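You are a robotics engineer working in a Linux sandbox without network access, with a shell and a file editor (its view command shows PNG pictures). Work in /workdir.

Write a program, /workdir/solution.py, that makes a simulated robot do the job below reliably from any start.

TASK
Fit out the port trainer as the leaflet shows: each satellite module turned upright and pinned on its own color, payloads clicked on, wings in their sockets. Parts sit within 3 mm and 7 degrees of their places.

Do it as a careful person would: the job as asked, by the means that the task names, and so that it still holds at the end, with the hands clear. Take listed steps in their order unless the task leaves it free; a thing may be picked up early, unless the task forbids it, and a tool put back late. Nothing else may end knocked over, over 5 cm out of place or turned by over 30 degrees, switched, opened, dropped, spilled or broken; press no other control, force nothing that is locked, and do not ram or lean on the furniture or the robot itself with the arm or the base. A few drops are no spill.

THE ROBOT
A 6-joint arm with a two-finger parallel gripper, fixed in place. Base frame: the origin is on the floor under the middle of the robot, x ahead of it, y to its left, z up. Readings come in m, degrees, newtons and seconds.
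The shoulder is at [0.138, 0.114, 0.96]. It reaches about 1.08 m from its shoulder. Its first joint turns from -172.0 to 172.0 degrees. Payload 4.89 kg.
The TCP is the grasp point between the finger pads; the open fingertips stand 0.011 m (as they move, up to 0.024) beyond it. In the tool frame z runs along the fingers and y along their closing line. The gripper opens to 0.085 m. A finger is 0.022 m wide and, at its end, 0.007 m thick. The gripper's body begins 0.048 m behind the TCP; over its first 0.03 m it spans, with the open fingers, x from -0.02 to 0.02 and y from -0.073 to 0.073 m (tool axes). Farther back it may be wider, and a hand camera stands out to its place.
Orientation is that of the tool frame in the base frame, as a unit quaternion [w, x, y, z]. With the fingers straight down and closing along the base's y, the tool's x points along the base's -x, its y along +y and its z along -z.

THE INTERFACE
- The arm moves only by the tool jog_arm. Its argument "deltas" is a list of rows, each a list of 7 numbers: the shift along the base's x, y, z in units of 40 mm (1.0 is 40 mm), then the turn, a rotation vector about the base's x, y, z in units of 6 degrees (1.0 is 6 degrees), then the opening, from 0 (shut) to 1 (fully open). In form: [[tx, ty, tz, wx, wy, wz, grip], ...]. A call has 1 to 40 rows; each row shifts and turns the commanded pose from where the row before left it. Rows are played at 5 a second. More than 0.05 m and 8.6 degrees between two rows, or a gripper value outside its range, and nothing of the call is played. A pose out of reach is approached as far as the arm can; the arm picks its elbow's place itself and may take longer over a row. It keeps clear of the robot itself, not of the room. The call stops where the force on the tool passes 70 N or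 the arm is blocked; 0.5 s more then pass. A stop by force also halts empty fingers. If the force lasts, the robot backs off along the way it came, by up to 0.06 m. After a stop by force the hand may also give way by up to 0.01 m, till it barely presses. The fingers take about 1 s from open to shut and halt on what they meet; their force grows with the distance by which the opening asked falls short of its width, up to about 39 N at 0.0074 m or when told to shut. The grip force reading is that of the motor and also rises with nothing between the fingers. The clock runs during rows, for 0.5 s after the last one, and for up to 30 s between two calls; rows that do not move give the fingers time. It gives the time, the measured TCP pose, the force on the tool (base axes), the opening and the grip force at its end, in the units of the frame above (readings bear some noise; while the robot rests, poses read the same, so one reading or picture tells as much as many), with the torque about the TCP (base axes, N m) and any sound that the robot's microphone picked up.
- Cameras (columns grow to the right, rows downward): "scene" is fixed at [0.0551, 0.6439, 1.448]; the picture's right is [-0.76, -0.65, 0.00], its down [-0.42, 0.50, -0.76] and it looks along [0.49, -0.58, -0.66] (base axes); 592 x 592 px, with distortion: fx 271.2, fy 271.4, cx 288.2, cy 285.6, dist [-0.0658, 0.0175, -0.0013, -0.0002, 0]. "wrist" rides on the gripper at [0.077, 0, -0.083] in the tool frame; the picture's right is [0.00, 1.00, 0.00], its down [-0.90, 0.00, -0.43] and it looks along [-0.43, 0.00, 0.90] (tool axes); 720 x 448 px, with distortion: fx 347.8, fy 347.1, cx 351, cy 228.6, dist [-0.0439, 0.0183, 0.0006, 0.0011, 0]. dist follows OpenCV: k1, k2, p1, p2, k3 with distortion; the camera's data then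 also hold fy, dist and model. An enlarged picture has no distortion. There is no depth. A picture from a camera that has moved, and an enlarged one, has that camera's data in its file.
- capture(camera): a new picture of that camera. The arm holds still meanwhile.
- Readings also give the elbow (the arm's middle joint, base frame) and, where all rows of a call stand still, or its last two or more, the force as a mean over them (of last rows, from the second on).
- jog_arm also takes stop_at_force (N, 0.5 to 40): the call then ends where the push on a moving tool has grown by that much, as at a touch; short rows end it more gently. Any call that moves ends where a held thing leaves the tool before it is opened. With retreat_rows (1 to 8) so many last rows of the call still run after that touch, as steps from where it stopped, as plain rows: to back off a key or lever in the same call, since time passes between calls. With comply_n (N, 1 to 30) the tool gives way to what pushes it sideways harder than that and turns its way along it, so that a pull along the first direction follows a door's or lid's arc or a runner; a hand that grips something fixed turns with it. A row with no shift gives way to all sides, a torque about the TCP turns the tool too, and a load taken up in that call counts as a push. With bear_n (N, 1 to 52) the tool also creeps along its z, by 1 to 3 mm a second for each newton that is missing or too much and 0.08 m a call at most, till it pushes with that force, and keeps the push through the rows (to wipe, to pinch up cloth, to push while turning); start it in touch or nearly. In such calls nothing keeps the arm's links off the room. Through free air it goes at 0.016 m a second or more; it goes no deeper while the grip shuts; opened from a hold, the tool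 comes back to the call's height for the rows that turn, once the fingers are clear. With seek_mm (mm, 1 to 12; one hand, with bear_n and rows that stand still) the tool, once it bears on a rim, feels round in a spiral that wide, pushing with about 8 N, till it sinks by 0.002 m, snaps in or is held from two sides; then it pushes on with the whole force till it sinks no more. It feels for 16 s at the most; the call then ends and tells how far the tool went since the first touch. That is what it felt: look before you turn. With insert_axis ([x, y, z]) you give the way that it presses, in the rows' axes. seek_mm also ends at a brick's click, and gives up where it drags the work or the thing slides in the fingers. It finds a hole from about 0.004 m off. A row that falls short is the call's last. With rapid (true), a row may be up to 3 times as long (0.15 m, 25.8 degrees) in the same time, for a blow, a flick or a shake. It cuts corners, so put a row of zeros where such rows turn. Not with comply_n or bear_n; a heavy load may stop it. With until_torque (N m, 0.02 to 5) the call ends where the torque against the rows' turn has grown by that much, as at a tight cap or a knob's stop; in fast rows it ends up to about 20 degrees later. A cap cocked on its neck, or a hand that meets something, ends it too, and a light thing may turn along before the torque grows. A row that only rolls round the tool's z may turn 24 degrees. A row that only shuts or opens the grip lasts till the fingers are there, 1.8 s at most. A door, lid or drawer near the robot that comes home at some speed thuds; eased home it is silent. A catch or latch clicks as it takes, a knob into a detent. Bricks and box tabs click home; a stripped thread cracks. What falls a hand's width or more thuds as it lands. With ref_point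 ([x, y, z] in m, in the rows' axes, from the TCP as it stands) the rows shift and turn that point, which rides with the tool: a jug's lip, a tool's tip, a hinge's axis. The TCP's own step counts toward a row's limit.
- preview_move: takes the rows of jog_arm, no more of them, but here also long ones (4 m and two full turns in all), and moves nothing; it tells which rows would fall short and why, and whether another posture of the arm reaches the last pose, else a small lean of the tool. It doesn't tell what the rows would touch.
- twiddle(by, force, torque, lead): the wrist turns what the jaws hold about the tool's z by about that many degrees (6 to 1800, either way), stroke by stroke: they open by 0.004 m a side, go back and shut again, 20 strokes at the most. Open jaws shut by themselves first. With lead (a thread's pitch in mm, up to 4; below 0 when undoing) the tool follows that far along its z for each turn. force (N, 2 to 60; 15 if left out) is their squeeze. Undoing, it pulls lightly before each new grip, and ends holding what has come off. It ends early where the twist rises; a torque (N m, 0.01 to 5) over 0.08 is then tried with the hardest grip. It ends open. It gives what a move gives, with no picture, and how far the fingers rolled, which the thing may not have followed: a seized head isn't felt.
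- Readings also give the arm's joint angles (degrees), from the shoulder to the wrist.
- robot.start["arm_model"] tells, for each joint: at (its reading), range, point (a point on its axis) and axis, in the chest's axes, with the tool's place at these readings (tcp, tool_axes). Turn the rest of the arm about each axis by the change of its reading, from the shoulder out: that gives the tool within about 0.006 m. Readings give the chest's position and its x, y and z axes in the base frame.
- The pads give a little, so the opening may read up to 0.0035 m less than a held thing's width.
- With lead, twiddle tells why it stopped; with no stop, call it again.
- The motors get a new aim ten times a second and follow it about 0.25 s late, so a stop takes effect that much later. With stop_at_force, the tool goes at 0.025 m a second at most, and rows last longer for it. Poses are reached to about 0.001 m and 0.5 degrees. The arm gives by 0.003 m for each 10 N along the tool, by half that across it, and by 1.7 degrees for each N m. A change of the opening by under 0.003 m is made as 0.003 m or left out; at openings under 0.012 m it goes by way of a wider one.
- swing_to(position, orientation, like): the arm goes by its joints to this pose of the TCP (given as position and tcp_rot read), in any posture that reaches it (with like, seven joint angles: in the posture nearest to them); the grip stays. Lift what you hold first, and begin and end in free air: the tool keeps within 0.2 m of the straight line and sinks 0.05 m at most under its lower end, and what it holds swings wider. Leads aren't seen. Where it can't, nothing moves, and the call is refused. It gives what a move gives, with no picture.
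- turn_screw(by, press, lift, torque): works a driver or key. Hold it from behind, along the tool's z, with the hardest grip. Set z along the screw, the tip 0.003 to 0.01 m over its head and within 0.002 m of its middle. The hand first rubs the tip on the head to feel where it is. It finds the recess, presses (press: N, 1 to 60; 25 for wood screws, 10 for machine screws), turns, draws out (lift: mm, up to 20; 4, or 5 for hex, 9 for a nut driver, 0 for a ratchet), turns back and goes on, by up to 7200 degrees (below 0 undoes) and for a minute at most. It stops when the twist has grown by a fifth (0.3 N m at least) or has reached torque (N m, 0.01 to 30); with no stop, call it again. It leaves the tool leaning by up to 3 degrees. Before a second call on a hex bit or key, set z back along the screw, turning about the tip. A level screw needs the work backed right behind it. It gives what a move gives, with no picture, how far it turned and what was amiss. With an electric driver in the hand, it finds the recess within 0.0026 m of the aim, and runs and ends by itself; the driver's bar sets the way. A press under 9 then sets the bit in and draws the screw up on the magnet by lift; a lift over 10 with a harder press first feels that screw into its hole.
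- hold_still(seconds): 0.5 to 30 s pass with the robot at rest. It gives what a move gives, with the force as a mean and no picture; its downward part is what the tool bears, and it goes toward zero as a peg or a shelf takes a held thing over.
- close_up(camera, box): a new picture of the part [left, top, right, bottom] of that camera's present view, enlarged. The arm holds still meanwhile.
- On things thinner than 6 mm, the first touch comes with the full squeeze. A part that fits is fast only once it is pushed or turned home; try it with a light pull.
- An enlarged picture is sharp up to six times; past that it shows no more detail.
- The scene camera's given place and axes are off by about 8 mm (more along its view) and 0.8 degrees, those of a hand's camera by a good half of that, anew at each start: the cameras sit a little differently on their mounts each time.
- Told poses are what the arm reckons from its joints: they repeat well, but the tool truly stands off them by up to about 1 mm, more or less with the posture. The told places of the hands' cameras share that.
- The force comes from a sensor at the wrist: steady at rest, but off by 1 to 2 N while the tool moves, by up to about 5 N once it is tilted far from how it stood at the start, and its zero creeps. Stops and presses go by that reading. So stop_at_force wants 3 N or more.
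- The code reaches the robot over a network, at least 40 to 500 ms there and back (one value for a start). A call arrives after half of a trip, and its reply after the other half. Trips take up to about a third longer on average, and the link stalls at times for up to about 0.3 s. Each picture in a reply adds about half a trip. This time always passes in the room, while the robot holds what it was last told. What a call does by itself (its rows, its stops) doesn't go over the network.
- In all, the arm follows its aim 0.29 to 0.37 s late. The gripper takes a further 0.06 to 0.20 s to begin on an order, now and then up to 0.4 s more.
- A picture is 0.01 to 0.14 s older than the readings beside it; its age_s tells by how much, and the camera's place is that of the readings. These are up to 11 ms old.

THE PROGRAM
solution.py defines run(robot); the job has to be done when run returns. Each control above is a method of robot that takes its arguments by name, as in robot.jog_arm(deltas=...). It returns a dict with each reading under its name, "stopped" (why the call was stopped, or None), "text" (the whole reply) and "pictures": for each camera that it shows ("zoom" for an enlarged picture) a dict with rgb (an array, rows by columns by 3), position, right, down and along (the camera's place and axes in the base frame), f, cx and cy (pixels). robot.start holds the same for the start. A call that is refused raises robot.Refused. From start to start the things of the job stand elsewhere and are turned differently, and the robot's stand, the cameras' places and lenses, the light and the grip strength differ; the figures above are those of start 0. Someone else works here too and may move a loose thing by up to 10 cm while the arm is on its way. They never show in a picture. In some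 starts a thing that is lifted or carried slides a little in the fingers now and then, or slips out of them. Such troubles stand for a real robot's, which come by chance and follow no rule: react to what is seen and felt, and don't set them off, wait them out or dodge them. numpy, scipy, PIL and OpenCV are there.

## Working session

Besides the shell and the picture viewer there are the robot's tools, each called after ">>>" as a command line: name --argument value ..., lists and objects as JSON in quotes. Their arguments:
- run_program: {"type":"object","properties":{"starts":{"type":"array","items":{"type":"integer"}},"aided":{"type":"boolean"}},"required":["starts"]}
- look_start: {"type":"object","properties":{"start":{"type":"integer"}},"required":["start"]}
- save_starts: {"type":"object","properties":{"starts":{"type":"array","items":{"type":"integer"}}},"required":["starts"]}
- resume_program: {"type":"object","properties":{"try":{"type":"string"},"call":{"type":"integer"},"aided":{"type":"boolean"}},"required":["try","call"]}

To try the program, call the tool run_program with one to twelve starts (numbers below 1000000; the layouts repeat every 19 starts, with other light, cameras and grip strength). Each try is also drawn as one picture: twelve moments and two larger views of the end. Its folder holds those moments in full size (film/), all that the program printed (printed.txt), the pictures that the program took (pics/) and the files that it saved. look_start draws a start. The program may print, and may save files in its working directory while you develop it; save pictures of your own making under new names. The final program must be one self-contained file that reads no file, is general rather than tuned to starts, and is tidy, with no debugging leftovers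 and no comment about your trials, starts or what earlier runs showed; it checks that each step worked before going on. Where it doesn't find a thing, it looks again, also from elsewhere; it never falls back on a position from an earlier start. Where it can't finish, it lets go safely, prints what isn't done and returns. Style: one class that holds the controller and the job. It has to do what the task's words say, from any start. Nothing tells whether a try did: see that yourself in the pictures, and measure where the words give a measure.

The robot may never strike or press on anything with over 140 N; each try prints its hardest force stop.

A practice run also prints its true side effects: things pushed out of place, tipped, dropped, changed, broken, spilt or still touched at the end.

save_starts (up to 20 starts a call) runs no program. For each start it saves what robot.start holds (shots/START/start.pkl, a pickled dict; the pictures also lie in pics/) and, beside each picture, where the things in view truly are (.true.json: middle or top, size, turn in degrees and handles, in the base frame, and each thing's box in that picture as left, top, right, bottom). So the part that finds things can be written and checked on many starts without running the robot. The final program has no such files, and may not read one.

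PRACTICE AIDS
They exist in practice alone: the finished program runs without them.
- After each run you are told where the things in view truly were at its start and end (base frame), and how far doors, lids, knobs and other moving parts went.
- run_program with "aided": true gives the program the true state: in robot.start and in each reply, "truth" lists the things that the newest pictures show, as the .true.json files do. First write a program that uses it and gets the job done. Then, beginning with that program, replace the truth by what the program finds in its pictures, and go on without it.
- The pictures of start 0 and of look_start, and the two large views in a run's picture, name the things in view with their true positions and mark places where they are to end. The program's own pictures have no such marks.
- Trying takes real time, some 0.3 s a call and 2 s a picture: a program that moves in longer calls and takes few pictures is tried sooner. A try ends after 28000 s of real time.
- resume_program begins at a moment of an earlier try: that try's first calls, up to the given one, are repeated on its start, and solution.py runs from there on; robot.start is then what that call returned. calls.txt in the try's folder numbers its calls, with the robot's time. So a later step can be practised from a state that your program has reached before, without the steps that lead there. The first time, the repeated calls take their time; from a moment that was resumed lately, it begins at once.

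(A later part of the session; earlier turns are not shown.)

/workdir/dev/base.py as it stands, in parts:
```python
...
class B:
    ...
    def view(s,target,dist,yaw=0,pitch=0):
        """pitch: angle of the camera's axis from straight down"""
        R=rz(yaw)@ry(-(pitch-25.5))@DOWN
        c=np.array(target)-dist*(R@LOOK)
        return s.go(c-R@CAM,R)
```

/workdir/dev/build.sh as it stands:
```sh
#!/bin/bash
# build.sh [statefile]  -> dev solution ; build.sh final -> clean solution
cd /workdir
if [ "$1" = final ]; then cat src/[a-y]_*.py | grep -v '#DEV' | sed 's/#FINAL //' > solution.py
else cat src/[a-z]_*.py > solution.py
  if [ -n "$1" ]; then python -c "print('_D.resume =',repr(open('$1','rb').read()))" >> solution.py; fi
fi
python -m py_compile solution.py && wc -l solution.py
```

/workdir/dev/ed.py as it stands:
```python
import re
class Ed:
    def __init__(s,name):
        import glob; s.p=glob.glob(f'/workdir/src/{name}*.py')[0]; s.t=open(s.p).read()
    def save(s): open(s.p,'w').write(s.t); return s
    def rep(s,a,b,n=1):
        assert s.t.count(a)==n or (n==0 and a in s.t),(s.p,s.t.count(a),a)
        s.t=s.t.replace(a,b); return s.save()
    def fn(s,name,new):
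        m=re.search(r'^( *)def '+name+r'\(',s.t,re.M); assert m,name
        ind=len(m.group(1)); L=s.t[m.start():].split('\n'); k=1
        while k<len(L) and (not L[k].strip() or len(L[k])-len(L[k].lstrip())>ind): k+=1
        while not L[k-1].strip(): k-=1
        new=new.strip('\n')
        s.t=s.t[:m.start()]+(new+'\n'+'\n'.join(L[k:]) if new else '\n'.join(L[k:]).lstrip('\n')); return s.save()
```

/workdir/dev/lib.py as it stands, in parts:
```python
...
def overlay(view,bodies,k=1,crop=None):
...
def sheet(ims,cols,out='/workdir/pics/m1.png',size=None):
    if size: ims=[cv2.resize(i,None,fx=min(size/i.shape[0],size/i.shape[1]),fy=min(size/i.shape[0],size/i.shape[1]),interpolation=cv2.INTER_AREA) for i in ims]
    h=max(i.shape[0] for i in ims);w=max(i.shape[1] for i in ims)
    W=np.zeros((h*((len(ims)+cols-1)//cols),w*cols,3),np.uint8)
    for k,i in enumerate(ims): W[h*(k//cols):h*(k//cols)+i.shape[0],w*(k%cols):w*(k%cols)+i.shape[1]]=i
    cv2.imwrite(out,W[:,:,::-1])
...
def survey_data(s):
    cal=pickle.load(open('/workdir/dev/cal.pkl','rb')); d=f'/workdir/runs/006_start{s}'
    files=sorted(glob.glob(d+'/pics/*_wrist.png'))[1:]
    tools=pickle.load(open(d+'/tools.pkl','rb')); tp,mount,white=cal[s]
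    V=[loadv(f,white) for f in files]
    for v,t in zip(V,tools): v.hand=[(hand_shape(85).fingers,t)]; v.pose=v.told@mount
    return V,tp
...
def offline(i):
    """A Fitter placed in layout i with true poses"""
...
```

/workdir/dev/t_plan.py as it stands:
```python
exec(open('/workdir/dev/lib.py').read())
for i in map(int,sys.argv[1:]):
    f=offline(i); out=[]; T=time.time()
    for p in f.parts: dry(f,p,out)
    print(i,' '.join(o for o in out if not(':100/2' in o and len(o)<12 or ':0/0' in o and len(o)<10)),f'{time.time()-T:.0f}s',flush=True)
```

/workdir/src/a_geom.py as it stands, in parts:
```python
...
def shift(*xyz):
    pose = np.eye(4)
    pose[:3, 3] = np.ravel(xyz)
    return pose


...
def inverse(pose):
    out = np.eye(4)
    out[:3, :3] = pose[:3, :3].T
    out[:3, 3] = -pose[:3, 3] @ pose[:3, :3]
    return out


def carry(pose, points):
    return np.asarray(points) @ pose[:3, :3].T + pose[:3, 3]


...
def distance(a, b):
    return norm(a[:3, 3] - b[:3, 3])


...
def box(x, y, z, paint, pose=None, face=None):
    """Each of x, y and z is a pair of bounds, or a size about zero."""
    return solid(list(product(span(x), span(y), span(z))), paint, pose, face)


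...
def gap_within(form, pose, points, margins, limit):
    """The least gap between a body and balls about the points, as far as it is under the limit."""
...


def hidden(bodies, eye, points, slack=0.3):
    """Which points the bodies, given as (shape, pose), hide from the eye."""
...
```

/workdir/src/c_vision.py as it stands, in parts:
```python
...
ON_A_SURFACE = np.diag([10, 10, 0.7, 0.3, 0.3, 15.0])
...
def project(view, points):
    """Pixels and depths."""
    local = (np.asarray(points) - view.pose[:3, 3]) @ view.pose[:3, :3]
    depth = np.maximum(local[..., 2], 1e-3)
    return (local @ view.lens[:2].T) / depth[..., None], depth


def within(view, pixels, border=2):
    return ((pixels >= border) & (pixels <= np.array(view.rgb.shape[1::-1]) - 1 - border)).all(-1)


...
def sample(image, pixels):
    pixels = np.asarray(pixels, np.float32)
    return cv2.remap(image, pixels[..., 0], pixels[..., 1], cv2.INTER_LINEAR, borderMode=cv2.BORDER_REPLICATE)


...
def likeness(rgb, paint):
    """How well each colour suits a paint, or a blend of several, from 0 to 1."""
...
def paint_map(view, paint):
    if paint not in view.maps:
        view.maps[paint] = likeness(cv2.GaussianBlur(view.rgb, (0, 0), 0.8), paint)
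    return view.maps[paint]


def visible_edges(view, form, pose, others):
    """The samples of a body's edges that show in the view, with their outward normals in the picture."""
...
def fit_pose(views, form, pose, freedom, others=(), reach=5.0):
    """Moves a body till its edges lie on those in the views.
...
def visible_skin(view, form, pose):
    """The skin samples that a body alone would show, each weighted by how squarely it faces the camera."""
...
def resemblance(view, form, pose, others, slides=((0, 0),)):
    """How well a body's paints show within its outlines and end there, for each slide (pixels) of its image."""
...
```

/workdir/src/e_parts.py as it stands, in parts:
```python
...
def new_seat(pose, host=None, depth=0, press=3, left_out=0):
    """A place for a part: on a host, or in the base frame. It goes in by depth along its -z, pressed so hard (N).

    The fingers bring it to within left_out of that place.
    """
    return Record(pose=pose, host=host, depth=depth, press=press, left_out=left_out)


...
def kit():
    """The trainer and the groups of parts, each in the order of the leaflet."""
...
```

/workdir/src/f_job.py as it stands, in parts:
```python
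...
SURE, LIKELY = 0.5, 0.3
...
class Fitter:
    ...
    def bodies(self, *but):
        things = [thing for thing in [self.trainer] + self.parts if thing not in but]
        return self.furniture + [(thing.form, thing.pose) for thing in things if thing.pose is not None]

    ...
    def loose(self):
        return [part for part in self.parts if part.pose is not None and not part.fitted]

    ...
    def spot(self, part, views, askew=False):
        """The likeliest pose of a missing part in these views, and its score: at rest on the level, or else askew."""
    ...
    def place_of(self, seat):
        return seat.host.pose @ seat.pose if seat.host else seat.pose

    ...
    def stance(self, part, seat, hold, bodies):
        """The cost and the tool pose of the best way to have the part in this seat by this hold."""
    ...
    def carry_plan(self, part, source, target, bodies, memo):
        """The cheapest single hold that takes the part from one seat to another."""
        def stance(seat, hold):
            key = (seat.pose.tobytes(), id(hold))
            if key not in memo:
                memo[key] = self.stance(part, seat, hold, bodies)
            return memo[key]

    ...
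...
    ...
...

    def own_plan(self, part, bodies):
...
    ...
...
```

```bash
                    best = Record(cost=cost + pick_cost + place_cost, part=part, hold=hold,
                                  source=source, pick=pick, seat=target, place=place)
        return best

    def resting_places(self, part):
        """Groups of seats in which to leave a part for a while, the handiest first."""
        bodies = self.bodies(part)
        if part in self.kit.wings:
            others = [(other.form, other.pose) for other in self.loose()]
            yield [new_seat(slot, depth=12, press=4) for slot in self.wing_slots if apart(part.form, slot, others, 1)]
        spots = carry(self.trainer.pose, [(x, y, 0) for x in range(-170, 131, 30) for y in range(-540, 541, 30)])
        room = np.min([cdist(spots, carry(pose, form.probes[::7])).min(1) for form, pose in bodies], axis=0)
        cost = -2 * np.minimum(room, 130) + 0.3 * norm(spots - part.pose[:3, 3], axis=1) + (norm(spots[:, :2], axis=1) - 660) ** 2 / 250
        chosen = []
        for spot in spots[room > 55][np.argsort(cost[room > 55])]:
            if len(chosen) < 4 and all(norm(spot - other) > 80 for other in chosen):
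                chosen.append(spot)
                rests = [rest for k, rest in enumerate(part.rests) if k % 2 == 0]
                yield [new_seat(shift(spot - carry(rest, part.form.middle) * (1, 1, 0)) @ rest) for rest in rests]

    def present_seat(self, part):
        racked = any(distance(slot, part.pose) < 5 for slot in self.wing_slots) and part.pose[2, 2] > 0.99
        return new_seat(part.pose, depth=12 * racked, press=4)

    def own_plan(self, part, bodies):
        """The next carry of the part itself: to its seat, or to a place where it can be gripped anew."""
        source, memo = self.present_seat(part), {}
        best, enough = self.carry_plan(part, source, part.seat, bodies, memo), 6
        for rests in self.resting_places(part):
            if best.cost < enough:
                break
            enough = 12
            for rest in rests:
                move = self.carry_plan(part, source, rest, bodies, memo)
                if move.cost + 3 < best.cost:
                    nearer_upright = angle(rest.pose[:3, 2], Z) < angle(part.pose[:3, 2], Z) - 30
                    move.cost += 3 + min(self.carry_plan(part, rest, part.seat, bodies, memo).cost, 30 if nearer_upright else np.inf)
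                    best = min(best, move, key=cost_of)
        return best

    def plan(self, part):
        """The next carry on the part's way: of the part itself, or of a loose one that blocks it or its seat."""
        seat = self.place_of(part.seat)
        others = sorted((other for other in self.loose() if other is not part),
                        key=lambda other: min(distance(other.pose, part.pose), distance(other.pose, seat)))
        for count in range(min(len(others), 5) + 1):
            if apart(part.form, seat, [(other.form, other.pose) for other in others[count:]], 1):
                best = self.own_plan(part, self.bodies(part, *others[:count]))
                if best.cost < np.inf:
                    break
        else:
            raise RuntimeError(f"the {part.name} cannot be gripped where it lies")
        if not count:
            return best
        for other in others[count - 1::-1]:
            source, bodies, memo = self.present_seat(other), self.bodies(other), {}
            for rests in self.resting_places(other):
                moves = [self.carry_plan(other, source, rest, bodies, memo) for rest in rests if distance(rest.pose, other.pose) > 60]
                moves = [move for move in moves if move.cost < np.inf]
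                if moves:
                    return min(moves, key=lambda move: move.cost - 5 * move.seat.pose[2, 2])
        raise RuntimeError(f"the way to the {part.name} cannot be cleared")

    # ------------------------------------------------------------ handling

    def pick(self, plan):
        """Takes up the part, unless a last look shows that the plan no longer suits."""
        part, hold = plan.part, plan.hold
        self.travel(standoff(plan.pick))
        self.set_fingers(hold.opening)
        view = self.capture()
        score, pose = best_fit([view], part.form, [part.pose], ON_A_SURFACE, self.bodies(part))
        log('pick', part.name, score, twist_to(part.pose, pose), pose)  #DEV
        show('pick', [view], [(part.form, pose)])  #DEV
        pose = aligned(part, part.pose, pose)
        tool, part.pose = pose @ inverse(part.pose) @ plan.pick, pose
        if score < 0.4:
            self.lose(part, pose)
        self.review(view)
        if self.missing() or min(self.clearance(step, hold.opening, self.bodies(part)) for step in line(self.tool, tool, 12)) < 0.5:
            log('not clear')  #DEV
            return
        if self.feel(tool @ shift(0, 0, -6), 8, 5):
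            self.feel(tool, 6, 2)
        log('reached', twist_to(tool, self.tool))  #DEV
        reached = distance(self.tool, tool) < 3
        if reached:
            self.set_fingers(0)
        log('width', self.width)  #DEV
        if not reached or not -3.5 < self.width - hold.width < 3:
            self.set_fingers(hold.opening)
            self.glide(standoff(tool))
            self.lose(part, pose)
            raise RuntimeError(f"the fingers missed the {part.name}")
        self.held, part.pose = Record(part=part, plan=plan, at=inverse(self.tool) @ pose, down=-self.tool[2, :3]), None
        self.glide(shift(0, 0, 25) @ self.tool, 8)

    def load_corners(self):
        return carry(self.tool @ self.held.at, self.held.part.form.corners)

    def sight_load(self, view):
        """Measures how the held part sits in the fingers: it may have slid downward or swung about the pads."""
        held, others = self.held, self.bodies()
        form, expected = held.part.form, self.tool @ held.at
        pads = (fingertip(self.width) - 8) * Z
        before, now = unit(np.array([held.down, -self.tool[2, :3]]) * (1, 0, 1))
        swing = np.radians(np.cross(Y, carry(held.at, form.middle) - pads))
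        freedom = np.vstack([np.diag([0.6, 1, 0.6, 0.7, 0.1, 0.7]), [*1.5 * (before + now), 0, 0, 0],
                             [*1.5 * (before - now), 0, 0, 0], [*4 * swing, *4 * Y]])
        freedom = in_axes_of(self.tool, freedom)

        def doubt(pose):
            change = twist_to(expected, pose)
            return 0.003 * norm(change[:3]) + 0.005 * norm(change[3:])

        score, pose = best_fit([view], form, [expected], freedom, others, reach=3, doubt=doubt)
        log('load', held.part.name, score, twist_to(held.at, inverse(self.tool) @ pose), self.width)  #DEV
        if score < 0.7 or doubt(pose) > 0.015:
            slides = [np.zeros(3)] + [way * far for way in (before, unit(before + now), now) for far in (3, 6, 9, 13, 17)]
            starts = [self.tool @ shift(pads + slide) @ turn(Y, tilt) @ shift(-pads) @ held.at
                      for slide, tilt in product(slides, (0, -5, 5, -11, 11, -18, 18, -27, 27))]
            score, pose = max((score, pose), best_fit([view], form, starts, freedom, others, 8, 3, doubt), key=first)
            log('load again', score, twist_to(held.at, inverse(self.tool) @ pose))  #DEV
        show('load', [view], [(form, pose)] + others)  #DEV
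        if score < 0.25:
            raise RuntimeError(f"the {held.part.name} does not show in the fingers")
        held.at, held.down = inverse(self.tool) @ pose, now

    def release(self):
        held, self.held = self.held, None
        held.part.pose = self.tool @ held.at
        self.set_fingers(held.plan.hold.opening)
        self.glide(self.tool @ shift(0, 0, -50), 12)

    def put_down(self, tool):
        """Sets the held part on the bench, with the hand about at this pose."""
        part, rest = self.held.part, tool @ inverse(self.held.plan.hold.tool)
        self.travel(shift(0, 0, 65) @ tool)
        with suppress(RuntimeError):
            self.sight_load(self.capture(self.load_corners()))
        tool = rest @ inverse(self.held.at)
        if self.feel(shift(0, 0, 4) @ tool, 6, 5):
            self.feel(shift(0, 0, -3) @ tool, 3)
        self.release()
        part.pose = rest

    def aim(self, seat):
        """The tool pose that seats the held part, from a picture of both the part and its seat."""
        part, host, place = self.held.part, seat.host, self.place_of(seat)
        mouth = carry(place, (part.form.corners[:, 2].min() + seat.depth) * Z)
        view = self.capture(np.vstack([self.load_corners(), mouth + (10 if seat.left_out else 30) * CUBE]))
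        self.sight_load(view)
        pose = self.tool @ self.held.at
        if host:
            base, matched = fit_pose([view], host.form, host.pose, SLIGHTLY, self.bodies(host) + [(part.form, pose)], 2)
            log('host', matched, twist_to(host.pose, base))  #DEV
            if matched > 0.5 and distance(base, host.pose) < 2.5:
                place = base @ seat.pose
        return aligned(part, pose, place) @ inverse(self.held.at)

    def insert(self, seat, tool):
        """Brings the held part to a seat, with the hand about at this pose, and presses it in."""
        out = self.way_out(seat)

        def short_by(gap):
            return shift(out * gap) @ tool

        if seat.left_out:
            place = short_by(-seat.left_out) @ inverse(self.held.plan.hold.tool)
            self.travel(shift(20 * Z) @ short_by(seat.depth + 55 - seat.left_out))
            self.sight_load(self.capture(self.load_corners()))
            tool = place @ inverse(self.held.at)
        self.travel(short_by(seat.depth + HOVER))
        for offset in (0, 0, 1.5, -1.5, 3, -3):
            tool = shift(offset * unit(np.cross(self.tool[:3, 1], out))) @ self.aim(seat)
            if self.feel(short_by(seat.depth + 7), 6, 4) and self.feel(short_by(seat.depth + 3), 6, 2):
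                log('before', twist_to(short_by(seat.depth + 3), self.tool))  #DEV
                self.feel(short_by(seat.depth - 6), 8)
            log('entered', seat.depth - (self.tool - tool)[:3, 3] @ out)  #DEV
            if (self.tool - tool)[:3, 3] @ out < seat.depth - 2.5:
                self.feel(short_by(seat.left_out or -14), seat.press)
                log('pressed', twist_to(short_by(seat.left_out), self.tool))  #DEV
                if (self.tool - tool)[:3, 3] @ out < seat.left_out + 0.3 * seat.depth:
                    return self.release()
            self.glide(shift(out * (seat.depth + HOVER - (self.tool - tool)[:3, 3] @ out)) @ self.tool, 5)
        raise RuntimeError(f"the {self.held.part.name} does not go in")

    def deliver(self, seat, tool):
        if seat.depth:
            self.insert(seat, tool)
        else:
            self.put_down(tool)

    def push_home(self, pin):
        """Pushes a pin in the rest of the way with the side of the shut fingers."""
        seat, out = self.place_of(pin.seat), self.way_out(pin.seat)
        home = frame(out, -Z, seat[:3, 3] + out * (8 + 11) + Z * (fingertip(0) - 6))
        behind = shift(out * (self.misfit(pin)[1] + 8)) @ home
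        self.set_fingers(0)
        self.travel(shift(30 * Z) @ behind)
        if self.feel(behind, 8, 5) and self.feel(shift(out * 4) @ home, 25, 2.5):
            self.feel(shift(out * -8) @ home, pin.seat.press)
        log('pushed', twist_to(home, self.tool))  #DEV
        pin.pose = seat @ shift(0, 0, max((self.tool - home)[:3, 3] @ out, 0))
        back = shift(out * 10) @ self.tool
        self.play(line(self.tool, back, 4) + line(back, shift(45 * Z) @ back, 15))
        self.set_fingers(60)

    def check(self, part):
        """Looks whether a part is in its seat."""
        seat, others = aligned(part, part.pose, self.place_of(part.seat)), self.bodies(part)
        view = self.capture(carry(seat, part.form.middle + CUBE * (part.form.extent / 2 + 10)))
        score, pose = best_fit([view], part.form, [seat, part.pose], in_axes_of(seat, IN_A_SEAT), others, reach=3)
        part.pose = pose
        log('check', part.name, score, self.misfit(part))  #DEV
        show('check', [view], [(part.form, pose)] + others)  #DEV
        part.fitted = score > LIKELY and self.seated(part)
        if not part.fitted:
            self.lose(part, pose)

    def recover(self):
        """Frees the hand after a trouble; a held part goes back to where it came from, or else onto what is below."""
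        with suppress(*self.troubles):
            self.rise()
            if self.held:
                self.deliver(self.held.plan.source, self.held.plan.pick)
        with suppress(*self.troubles):
            if self.held:
                part = self.held.part
                self.feel(shift(0, 0, self.bench - self.tool[2, 3]) @ self.tool, 4, 4)
                self.release()
                self.lose(part, part.pose)

    # ------------------------------------------------------------ the whole job

    def advance(self, part):
        """One step on the part's way to its seat."""
        for other in self.missing():
            self.search(other)
        if part.pose is None:
            return
        across, proud, turned = self.misfit(part)
        if not (part.seat.left_out and across < 3 and turned < 10 and abs(proud) < part.seat.depth):
            plan = self.plan(part)
            log('plan', plan.part.name, plan.cost, 'lean', plan.hold.lean, plan.hold.width, plan.seat.depth, joints_for(plan.pick), joints_for(plan.place))  #DEV
            self.pick(plan)
            if not self.held:
                return
            self.deliver(plan.seat, plan.place)
            if plan.seat is not part.seat:
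                return
        if part.seat.left_out:
            self.push_home(part)
        self.check(part)

    def fit(self, part):
        for _ in range(10):
            checkpoint(self)  #DEV
            if part.fitted or part.given_up:
                return
            try:
                self.advance(part)
            except self.troubles as trouble:
                print(f"Trying again: {trouble}.")
                log('TROUBLE', trouble)  #DEV
                self.recover()

    def run(self):
        if not restore(self):  #DEV
            self.survey()  #DEV
        for part in self.parts:
            self.fit(part)
        self.rise()
        print([part.name for part in self.parts if not part.fitted])


def run(robot):
    robot = Recorder(robot)  #DEV
    Fitter(robot).run()
EOF
cat > /tmp/e2.py <<'EOF'
import sys; sys.path.insert(0,'/workdir/dev')
from ed import Ed
e=Ed('a_')
e.rep("from functools import","from contextlib import suppress\nfrom functools import")
e.rep("def hidden(",'''def apart(form, pose, bodies, gap=-3.5):
    """Whether a shape at this pose keeps this gap from the bodies."""
    points = carry(pose, form.skin.at[::5])
    return all(gap_within(*body, points, np.zeros(len(points)), gap + 1) > gap for body in bodies)


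def hidden(''')
e=Ed('d_')
e.rep("def fingertip(",'''def standoff(tool):
    """Where the hand waits before it reaches for this pose."""
    return tool @ shift(0, 0, -68 / max(-tool[2, 2], 0.5))


def fingertip(''')
e=Ed('e_')
e.rep("def module(colour",'''def aligned(part, pose, goal):
    """The goal, turned within the part's symmetry to be nearest to the pose."""
    if part.turns is ANY_TURN:
        return frame(pose[:3, 0] + 1e-6 * goal[:3, 0], goal[:3, 2], goal[:3, 3])
    return max((goal @ roll for roll in part.turns), key=lambda option: option[:3, 0] @ pose[:3, 0])


def module(colour''')
e=Ed('z_')
e.rep("_D.clock = out.get('clock', _D.clock)\n","_D.clock = out.get('clock', _D.clock)\n            assert _D.calls < _D.limit\n")
e.rep("n=0, resume=None","n=0, limit=450, resume=None")
EOF
python /tmp/e2.py; sed -i 's/f\.standoff(/standoff(/; s/f=Fitter(Record(start=/f=Fitter(Record(Refused=KeyError,start=/' dev/lib.py
export OMP_NUM_THREADS=1 OPENBLAS_NUM_THREADS=1; dev/build.sh; (python dev/t_plan.py 0 1 2 3 4 5 6 7 8 9 > /tmp/a.txt 2>&1 & python dev/t_plan.py 10 11 12 13 14 15 16 17 18 >/tmp/b.txt 2>&1; wait); cat /tmp/a.txt /tmp/b.txt
```

```text
1543 solution.py
0 grm>:-105/7.3(4s) grm:-45/2.8 blm:-30/2.9 gom:-45/2.9 pum:-60/3.2 24s
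1 grm:-60/3.4 blm:45/4.3 gom:-30/2.8 pum>:-105/7.1(4s) pum:-45/2.7 21s
2 grm>:-90/6.9(5s) grm:-45/2.8 blm:-45/3.5 gom:-30/2.8 pum:-60/3.2 23s
3 grm>:-90/7.0(5s) grm:-45/2.9 blm:-45/3.8 gom:-45/3.6 pum:-75/4.3 19s
4 grm>:-90/6.7(4s) grm:-30/2.6 blm:-45/3.9 gom:-30/2.9 pum>:-90/6.6(5s) pum:-30/2.5 36s
5 grm>:-105/7.2(7s) grm:-45/2.8 blm:-30/3.0 gom:-45/3.1 pum:-75/4.0 grp>:120/8.8(5s) grp:90/2.2 blp>:105/8.2(6s) blp:90/2.1 35s
6 grm:-45/2.8 blm:60/5.5 gom:-30/2.9 pum:-45/2.8 grp:100/3.0 gop:100/3.2 FAIL telescope did:-30/1.8 riw:-30/2.1 42s
7 grm>:-120/7.7 grm:-30/2.6 blm:-45/3.3 gom:-45/3.1 pum>:-105/7.2(4s) pum:-45/2.7 tht:-15/0.8 24s
8 grm>:-105/7.4 grm:-45/2.9 blm:45/4.3 gom:-30/2.8 pum>:-90/6.8(4s) pum:-45/2.7 23s
9 grm>:-90/6.9(7s) grm:-45/2.8 blm:45/4.3 gom:-45/3.9 pum:-45/2.8 grp>:100/35.8(21s) tet>:0/0.6(25s) grp:90/2.2 81s
10 grm>:-90/6.8(6s) grm:-45/2.8 blm:45/4.3 gom:-30/2.9 pum>:-90/8.6(10s) pum:-30/2.5 38s
11 grm>:135/10.5(3s) grm:-45/2.2 blm:45/4.3 gom:-45/3.4 pum>:-90/6.9(4s) pum:-45/2.7 lew:-15/0.9 24s
12 grm>:-105/7.1(6s) grm:-30/2.6 blm:45/4.3 gom:-30/2.9 pum>:-90/6.6(5s) pum:-30/2.5 tht:-30/1.3 36s
13 grm>:-120/7.7 grm:-30/2.6 blm:-45/3.6 gom:-45/2.9 pum>:-90/7.0(4s) pum:-45/2.7 tht:-15/1.4 25s
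14 grm>:-105/7.3(3s) grm:-45/2.8 blm:45/4.3 gom:-45/2.9 pum>:-90/6.6(3s) pum:-30/2.5 blp>:105/8.1(8s) blp:90/2.1 gop>:105/8.0(9s) gop:90/2.0 tht:-15/0.6 did:-52/6.2 40s
15 grm>:-90/6.8(3s) grm:-30/2.7 blm:45/4.4 gom:-45/3.4 pum:-75/4.2 18s
16 grm>:-120/8.2(3s) grm:-45/3.0 blm:-30/2.9 gom:-30/2.8 pum>:-90/9.8 pum:-30/2.6 26s
17 grm>:-90/7.2(4s) grm:-45/2.9 blm:-45/4.1 gom:-30/2.8 pum:-75/3.9 22s
18 grm>:-105/7.3(5s) grm:-45/2.9 blm:-30/2.9 gom:-45/3.2 pum>:-90/6.9 pum:-30/2.5 gop>:120/8.8(3s) gop:90/2.1 pup>:120/8.6 pup:90/2.1 30s
```

```bash
cd /workdir; export OMP_NUM_THREADS=1 OPENBLAS_NUM_THREADS=1
cat > dev/t_det.py <<'EOF'
exec(open('/workdir/dev/lib.py').read())
for s in map(int,sys.argv[1:]):
    V,tp=survey_data(s); f=offline(s); T={p.name:p.pose for p in f.parts}; f.trainer.pose=tp; f.furniture=f.furniture[:1]
    for p in f.parts: p.pose=None
    V=V[:1]+V[5:]; out=[]; t=time.time()
    for part in f.kit.modules + f.kit.wings + f.kit.pins + f.kit.payloads[::-1]:
        sc,pose=f.spot(part,V)
        if sc>SURE: part.pose=pose
        out.append('%s %.2f/%.1f'%(part.name[:2]+part.name.split()[-1][0],sc,min(distance(pose,q) for q in T.values() if q is not None) if pose is not None else -1))
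    print(s,len(V),' '.join(out),'%.0fs'%(time.time()-t),flush=True)
EOF
cat > /tmp/t.py <<'EOF'
exec(open('/workdir/dev/lib.py').read())
f=offline(6)
for p in f.kit.modules+f.kit.pins: p.pose=f.place_of(p.seat); p.fitted=True
for p in f.kit.payloads: print(p.name,carry(inverse(f.trainer.pose),p.pose[:3,3]))
p=f.kit.payloads[0]; B=f.bodies(p)
for h in p.holds:
    a=f.stance(p,new_seat(p.pose),h,B)[0]; b=f.stance(p,p.seat,h,B)[0]
    if min(a,b)<99: print(h.lean,h.opening,round(a,1),round(b,1),end=' | ')
print([round(gap_within(fm,po,carry(shift(0,0,28)@p.pose,p.form.probes),np.zeros(len(p.form.probes)),50),1) for fm,po in B])
EOF
(python dev/t_det.py 6 11 14 21 35 38 > /tmp/a.txt 2>&1 & python /tmp/t.py; wait); cat /tmp/a.txt
```

```text
telescope [-116.  -73.    0.]
thruster [ 109. -147.    0.]
dish [ 211. -296.    0.]
-75 37 inf 1.6 | -75 35 inf 1.5 | -75 31 inf 1.4 | -60 37 inf 1.0 | -60 35 inf 1.1 | -60 31 inf 1.1 | -45 37 inf 0.7 | -45 35 inf 0.7 | -45 31 inf 0.7 | -30 37 inf 0.5 | -30 35 inf 0.5 | -30 31 inf 0.4 | -15 37 inf 0.3 | -15 35 inf 0.3 | -15 31 inf 0.3 | 0 37 inf 0.3 | 0 35 inf 0.2 | 0 31 inf 0.2 | 15 37 inf 0.3 | 15 35 inf 0.3 | 15 31 inf 0.3 | 30 37 inf 0.5 | 30 35 inf 0.5 | 30 31 inf 0.4 | 45 37 inf 0.8 | 45 35 inf 0.7 | 45 31 inf 0.7 | 60 37 inf 1.0 | 60 35 inf 1.0 | 60 31 inf 1.0 | 75 37 inf 1.9 | 75 35 inf 1.9 | 75 31 inf 1.9 | -52 37 inf 0.9 | -52 35 inf 0.8 | -52 31 inf 0.8 | -38 37 inf 0.6 | -38 35 inf 0.6 | -38 31 inf 0.6 | [50, 50, 50, np.float64(7.4), 50, 50, np.float64(20.5), 50, 50, 50, np.float64(-0.5), 50, 50, 50, 50, 50]
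6 5 grm 0.80/2.1 blm 0.88/1.6 gom 0.82/2.2 pum 0.73/2.6 lew 0.50/2.8 riw 0.50/2.8 grp 0.75/2.2 blp 0.71/2.3 gop 0.72/2.3 pup 0.68/2.4 did 0.88/2.7 tht 0.75/2.7 tet 0.56/1.9 53s
11 5 grm 0.85/2.7 blm 0.87/2.6 gom 0.85/1.6 pum 0.82/1.7 lew 0.50/2.1 riw 0.50/2.1 grp 0.72/1.9 blp 0.70/2.0 gop 0.70/1.7 pup 0.69/2.1 did 0.83/3.3 tht 0.72/1.4 tet 0.48/1.5 50s
14 5 grm 0.82/2.4 blm 0.86/1.5 gom 0.74/1.0 pum 0.79/1.7 lew 0.49/1.4 riw 0.49/1.4 grp 0.71/1.5 blp 0.71/1.4 gop 0.71/1.5 pup 0.70/1.6 did 0.88/1.1 tht 0.69/1.6 tet 0.69/1.1 49s
21 5 grm 0.82/0.9 blm 0.88/1.1 gom 0.84/0.7 pum 0.79/0.9 lew 0.49/0.5 riw 0.49/0.5 grp 0.71/0.6 blp 0.70/0.4 gop 0.70/0.5 pup 0.69/0.6 did 0.81/1.3 tht 0.73/0.9 tet 0.66/0.7 47s
35 5 grm 0.64/1.9 blm 0.80/1.1 gom 0.84/0.7 pum 0.71/1.4 lew 0.50/0.9 riw 0.50/0.9 grp 0.75/0.4 blp 0.72/0.2 gop 0.71/0.2 pup 0.72/0.3 did 0.95/1.6 tht 0.63/1.4 tet 0.44/0.5 44s
38 5 grm 0.83/1.4 blm 0.91/1.6 gom 0.82/1.4 pum 0.78/1.2 lew 0.54/1.6 riw 0.54/1.4 grp 0.76/1.7 blp 0.76/1.6 gop 0.76/1.5 pup 0.75/1.6 did 0.81/2.2 tht 0.71/1.8 tet 0.66/1.7 39s
```

```bash
cd /workdir; export OMP_NUM_THREADS=1 OPENBLAS_NUM_THREADS=1
cat >> dev/lib.py <<'EOF'
def explain(view,form,pose,others):
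    points, facing, paints = visible_skin(view, form, pose)
    pixels, depth = project(view, points)
    shown = within(view, pixels) & ~hidden(others + view.hand, view.pose[:3, 3], points)
    if shown.sum()<10: return 'unseen'
    seen = visible_edges(view, form, pose, others); step = seen.normal * max(1.8 * view.lens[0, 0] / np.median(depth), 1.8); out=[]
    for paint in sorted(set(paints[shown])):
        chart, area, rim = paint_map(view, paint), shown & (paints == paint), seen.outline & (seen.paint == paint)
        filled = sample(chart, pixels[area][None]) @ facing[area] / facing[area].sum()
        spilt = sample(chart, (seen.pixels + step)[rim][None]).mean() if rim.any() else 0.5
        hsv=np.median(cv2.cvtColor(sample(view.rgb,pixels[area][None]),cv2.COLOR_RGB2HSV)[0],axis=0)
        out.append('%s n%d f%.2f s%.2f hsv%.0f/%.2f/%.0f'%(paint,facing[area].sum(),filled[0],spilt,*hsv))
    return ' | '.join(out)+' => %.2f'%resemblance(view,form,pose,others)[0]
EOF
cat > /tmp/t.py <<'EOF'
exec(open('/workdir/dev/lib.py').read())
ims=[]
for s in (21,35):
    V,tp=survey_data(s); f=offline(s); V=V[:1]+V[5:]
    for p in (f.kit.wings[0],f.kit.payloads[0]):
        O=f.bodies(p); pose,m=fit_pose(V,p.form,p.pose,ON_A_SURFACE,O); print(p.name,m)
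        for v in V:
            e=explain(v,p.form,pose,O)
            if e!='unseen': print('  ',e); ims.append(overlay(v,[(p.form,pose)],4,25))
sheet(ims,6,size=260)
EOF
python /tmp/t.py
```

```text
left wing 0.8494423791821561
   gold steel navy n79 f0.91 s0.55 hsv32/0.29/133 | navy n176 f0.54 s0.00 hsv226/0.64/90 | steel n34 f0.96 s1.00 hsv218/0.19/141 => 0.49
   gold steel navy n69 f0.98 s0.35 hsv31/0.20/128 | navy n220 f0.62 s0.00 hsv226/0.69/89 | steel n31 f0.97 s1.00 hsv218/0.21/137 => 0.61
   gold steel navy n63 f0.95 s0.49 hsv34/0.30/151 | navy n199 f0.57 s0.00 hsv226/0.66/89 | steel n35 f0.96 s0.96 hsv218/0.17/140 => 0.54
telescope 0.7889908256880734
   black n27 f0.62 s0.00 hsv226/0.22/59 | green n72 f0.72 s0.18 hsv168/0.51/63 | white n142 f0.94 s0.01 hsv218/0.11/169 => 0.77
   green n93 f0.71 s0.17 hsv175/0.59/54 | white n93 f0.93 s0.01 hsv216/0.06/138 => 0.78
   black n57 f0.71 s0.00 hsv228/0.22/57 | green n60 f0.67 s0.17 hsv173/0.53/82 | white n136 f0.98 s0.03 hsv211/0.11/209 => 0.79
   black n50 f0.50 s0.00 hsv233/0.06/84 | green n73 f0.79 s0.18 hsv162/0.54/114 | white n163 f0.98 s0.39 hsv110/0.05/238 => 0.64
left wing 0.7908675799086758
   gold steel navy n80 f0.93 s0.44 hsv35/0.34/159 | navy n185 f0.58 s0.00 hsv225/0.66/98 | steel n35 f0.90 s1.00 hsv217/0.22/133 => 0.55
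   gold steel navy n21 f0.97 s0.84 hsv35/0.19/152 | navy n13 f0.40 s0.00 hsv228/0.52/92 | steel n30 f0.79 s1.00 hsv216/0.25/130 => 0.29
   gold steel navy n50 f0.92 s0.47 hsv35/0.29/168 | navy n171 f0.64 s0.00 hsv225/0.67/105 | steel n33 f0.97 s1.00 hsv217/0.16/156 => 0.57
   gold steel navy n71 f0.86 s0.34 hsv38/0.40/176 | navy n159 f0.49 s0.00 hsv224/0.59/103 | steel n33 f0.97 s0.74 hsv217/0.16/150 => 0.54
telescope 0.7686170212765957
   green n12 f0.05 s0.00 hsv205/0.40/135 | white n16 f0.38 s0.00 hsv215/0.28/199 => 0.21
   black n58 f0.74 s0.00 hsv223/0.10/72 | green n58 f0.69 s0.18 hsv168/0.51/97 | white n129 f0.97 s0.02 hsv208/0.07/218 => 0.80
   green n60 f0.70 s0.18 hsv172/0.55/105 | white n116 f0.93 s0.07 hsv207/0.12/244 => 0.77
```

View /workdir/pics/m1.png

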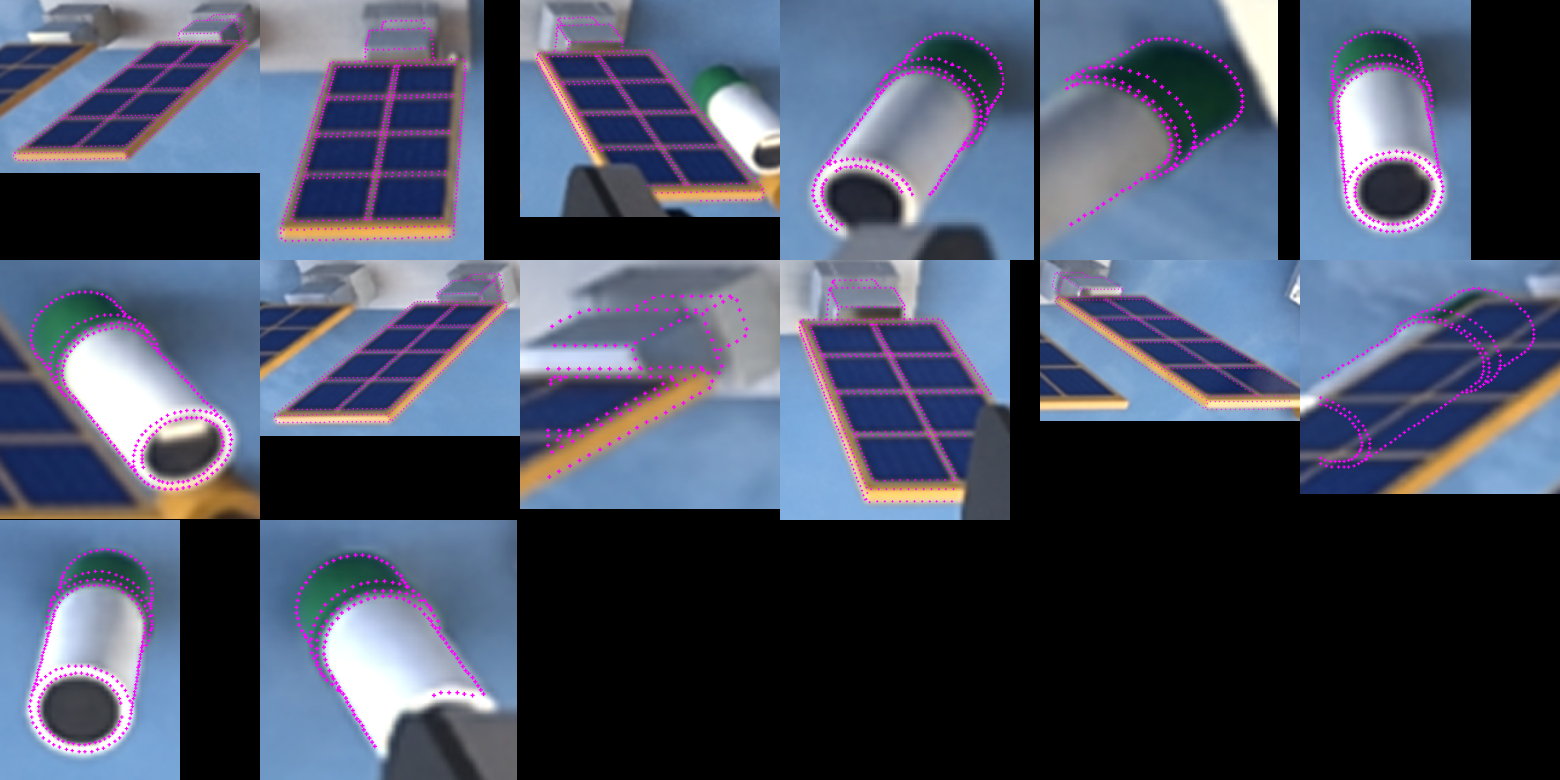

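```bash
cd /workdir; export OMP_NUM_THREADS=1 OPENBLAS_NUM_THREADS=1
cat > /tmp/e2.py <<'EOF'
import sys; sys.path.insert(0,'/workdir/dev')
from ed import Ed
e=Ed('c_')
e.rep('''    if paint == "navy":
        patches = cv2.morphologyEx(patches, cv2.MORPH_CLOSE, np.ones((9, 9)))
''','')
e.fn('paint_map','''
def paint_map(view, paint):
    """The likeness of each pixel to a paint; navy is closed over the strips between a wing's cells."""
    if paint not in view.maps:
        chart = likeness(cv2.GaussianBlur(view.rgb, (0, 0), 0.8), paint)
        view.maps[paint] = cv2.morphologyEx(chart, cv2.MORPH_CLOSE, np.ones((9, 9))) if paint == "navy" else chart
    return view.maps[paint]
''')
e=Ed('b_')
e.rep('box(13.8, 23.6, (12, 28), "steel"), box(9, 16, (0, 12), "steel")','box(13.8, 23.6, (12, 28), "any"), box(9, 16, (0, 12), "any")')
e=Ed('f_')
e.fn('plan','''
    def plan_aside(self, part):
        """A carry that takes a part out of the way and leaves it as upright as it can."""
        source, bodies, memo = self.present_seat(part), self.bodies(part), {}
        for rests in self.resting_places(part):
            moves = [self.carry_plan(part, source, rest, bodies, memo) for rest in rests if distance(rest.pose, part.pose) > 60]
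            moves = [move for move in moves if move.cost < np.inf]
            if moves:
                return min(moves, key=lambda move: move.cost - 5 * move.seat.pose[2, 2])
        return Record(cost=np.inf)

    def plans(self, part):
        """Carries that would bring the part on, the most direct first: its own, and those of parts that block it."""
        source, seat = self.present_seat(part), self.place_of(part.seat)
        near = sorted((other for other in self.loose() if other is not part),
                      key=lambda other: min(distance(other.pose, part.pose), distance(other.pose, seat)))
        for other in near:
            if not apart(part.form, seat, [(other.form, other.pose)], 10):
                yield self.plan_aside(other)
        for blockers in [[]] + [[other] for other in near[:6] if other in self.kit.payloads]:
            direct = self.carry_plan(part, source, part.seat, self.bodies(part, *blockers), {})
            if direct.cost < 6:
                yield self.plan_aside(*blockers) if blockers else direct
        yield self.own_plan(part, self.bodies(part))
        for count in range(1, 6):
            if self.own_plan(part, self.bodies(part, *near[:count])).cost < np.inf:
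                yield from map(self.plan_aside, near[count - 1::-1])
                return

    def plan(self, part):
        for plan in self.plans(part):
            if plan.cost < np.inf:
                return plan
        raise RuntimeError(f"the {part.name} cannot be gripped where it lies")
''')
EOF
python /tmp/e2.py; dev/build.sh
(python dev/t_det.py 11 35  > /tmp/a.txt 2>&1 & python dev/t_plan.py 5 6 9 14 ; wait); cat /tmp/a.txt
```

```text
1554 solution.py
5 grm>:-105/7.2(5s) grm:-45/2.8 blm:-30/3.0 gom:-45/3.1 pum:-75/4.0 tht>:0/0.4(14s) 34s
6 grm:-45/2.8 blm:60/5.5 gom:-30/2.9 pum:-45/2.8 grp:100/3.0 tet>:15/1.1(13s) did:-30/1.8 riw:-30/2.1 26s
9 grm>:-90/6.9(3s) grm:-45/2.8 blm:45/4.3 gom:-45/3.9 pum:-45/2.8 tet>:0/0.6(10s) 30s
14 grm>:-105/7.3 grm:-45/2.8 blm:45/4.3 gom:-45/2.9 pum>:-90/6.6(4s) pum:-30/2.5 tet>:0/0.4(16s) tht:-15/0.6 did:-52/6.2 42s
11 5 grm 0.85/2.7 blm 0.87/2.6 gom 0.85/1.6 pum 0.82/1.7 lew 0.67/2.1 riw 0.64/1.9 grp 0.72/1.9 blp 0.70/2.0 gop 0.70/1.7 pup 0.69/2.1 did 0.83/3.3 tht 0.72/1.4 tet 0.48/1.5 50s
35 5 grm 0.64/1.9 blm 0.80/1.1 gom 0.84/0.7 pum 0.71/1.4 lew 0.67/0.9 riw 0.62/1.2 grp 0.75/0.4 blp 0.72/0.2 gop 0.71/0.2 pup 0.72/0.3 did 0.95/1.6 tht 0.63/1.4 tet 0.69/0.5 39s
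```

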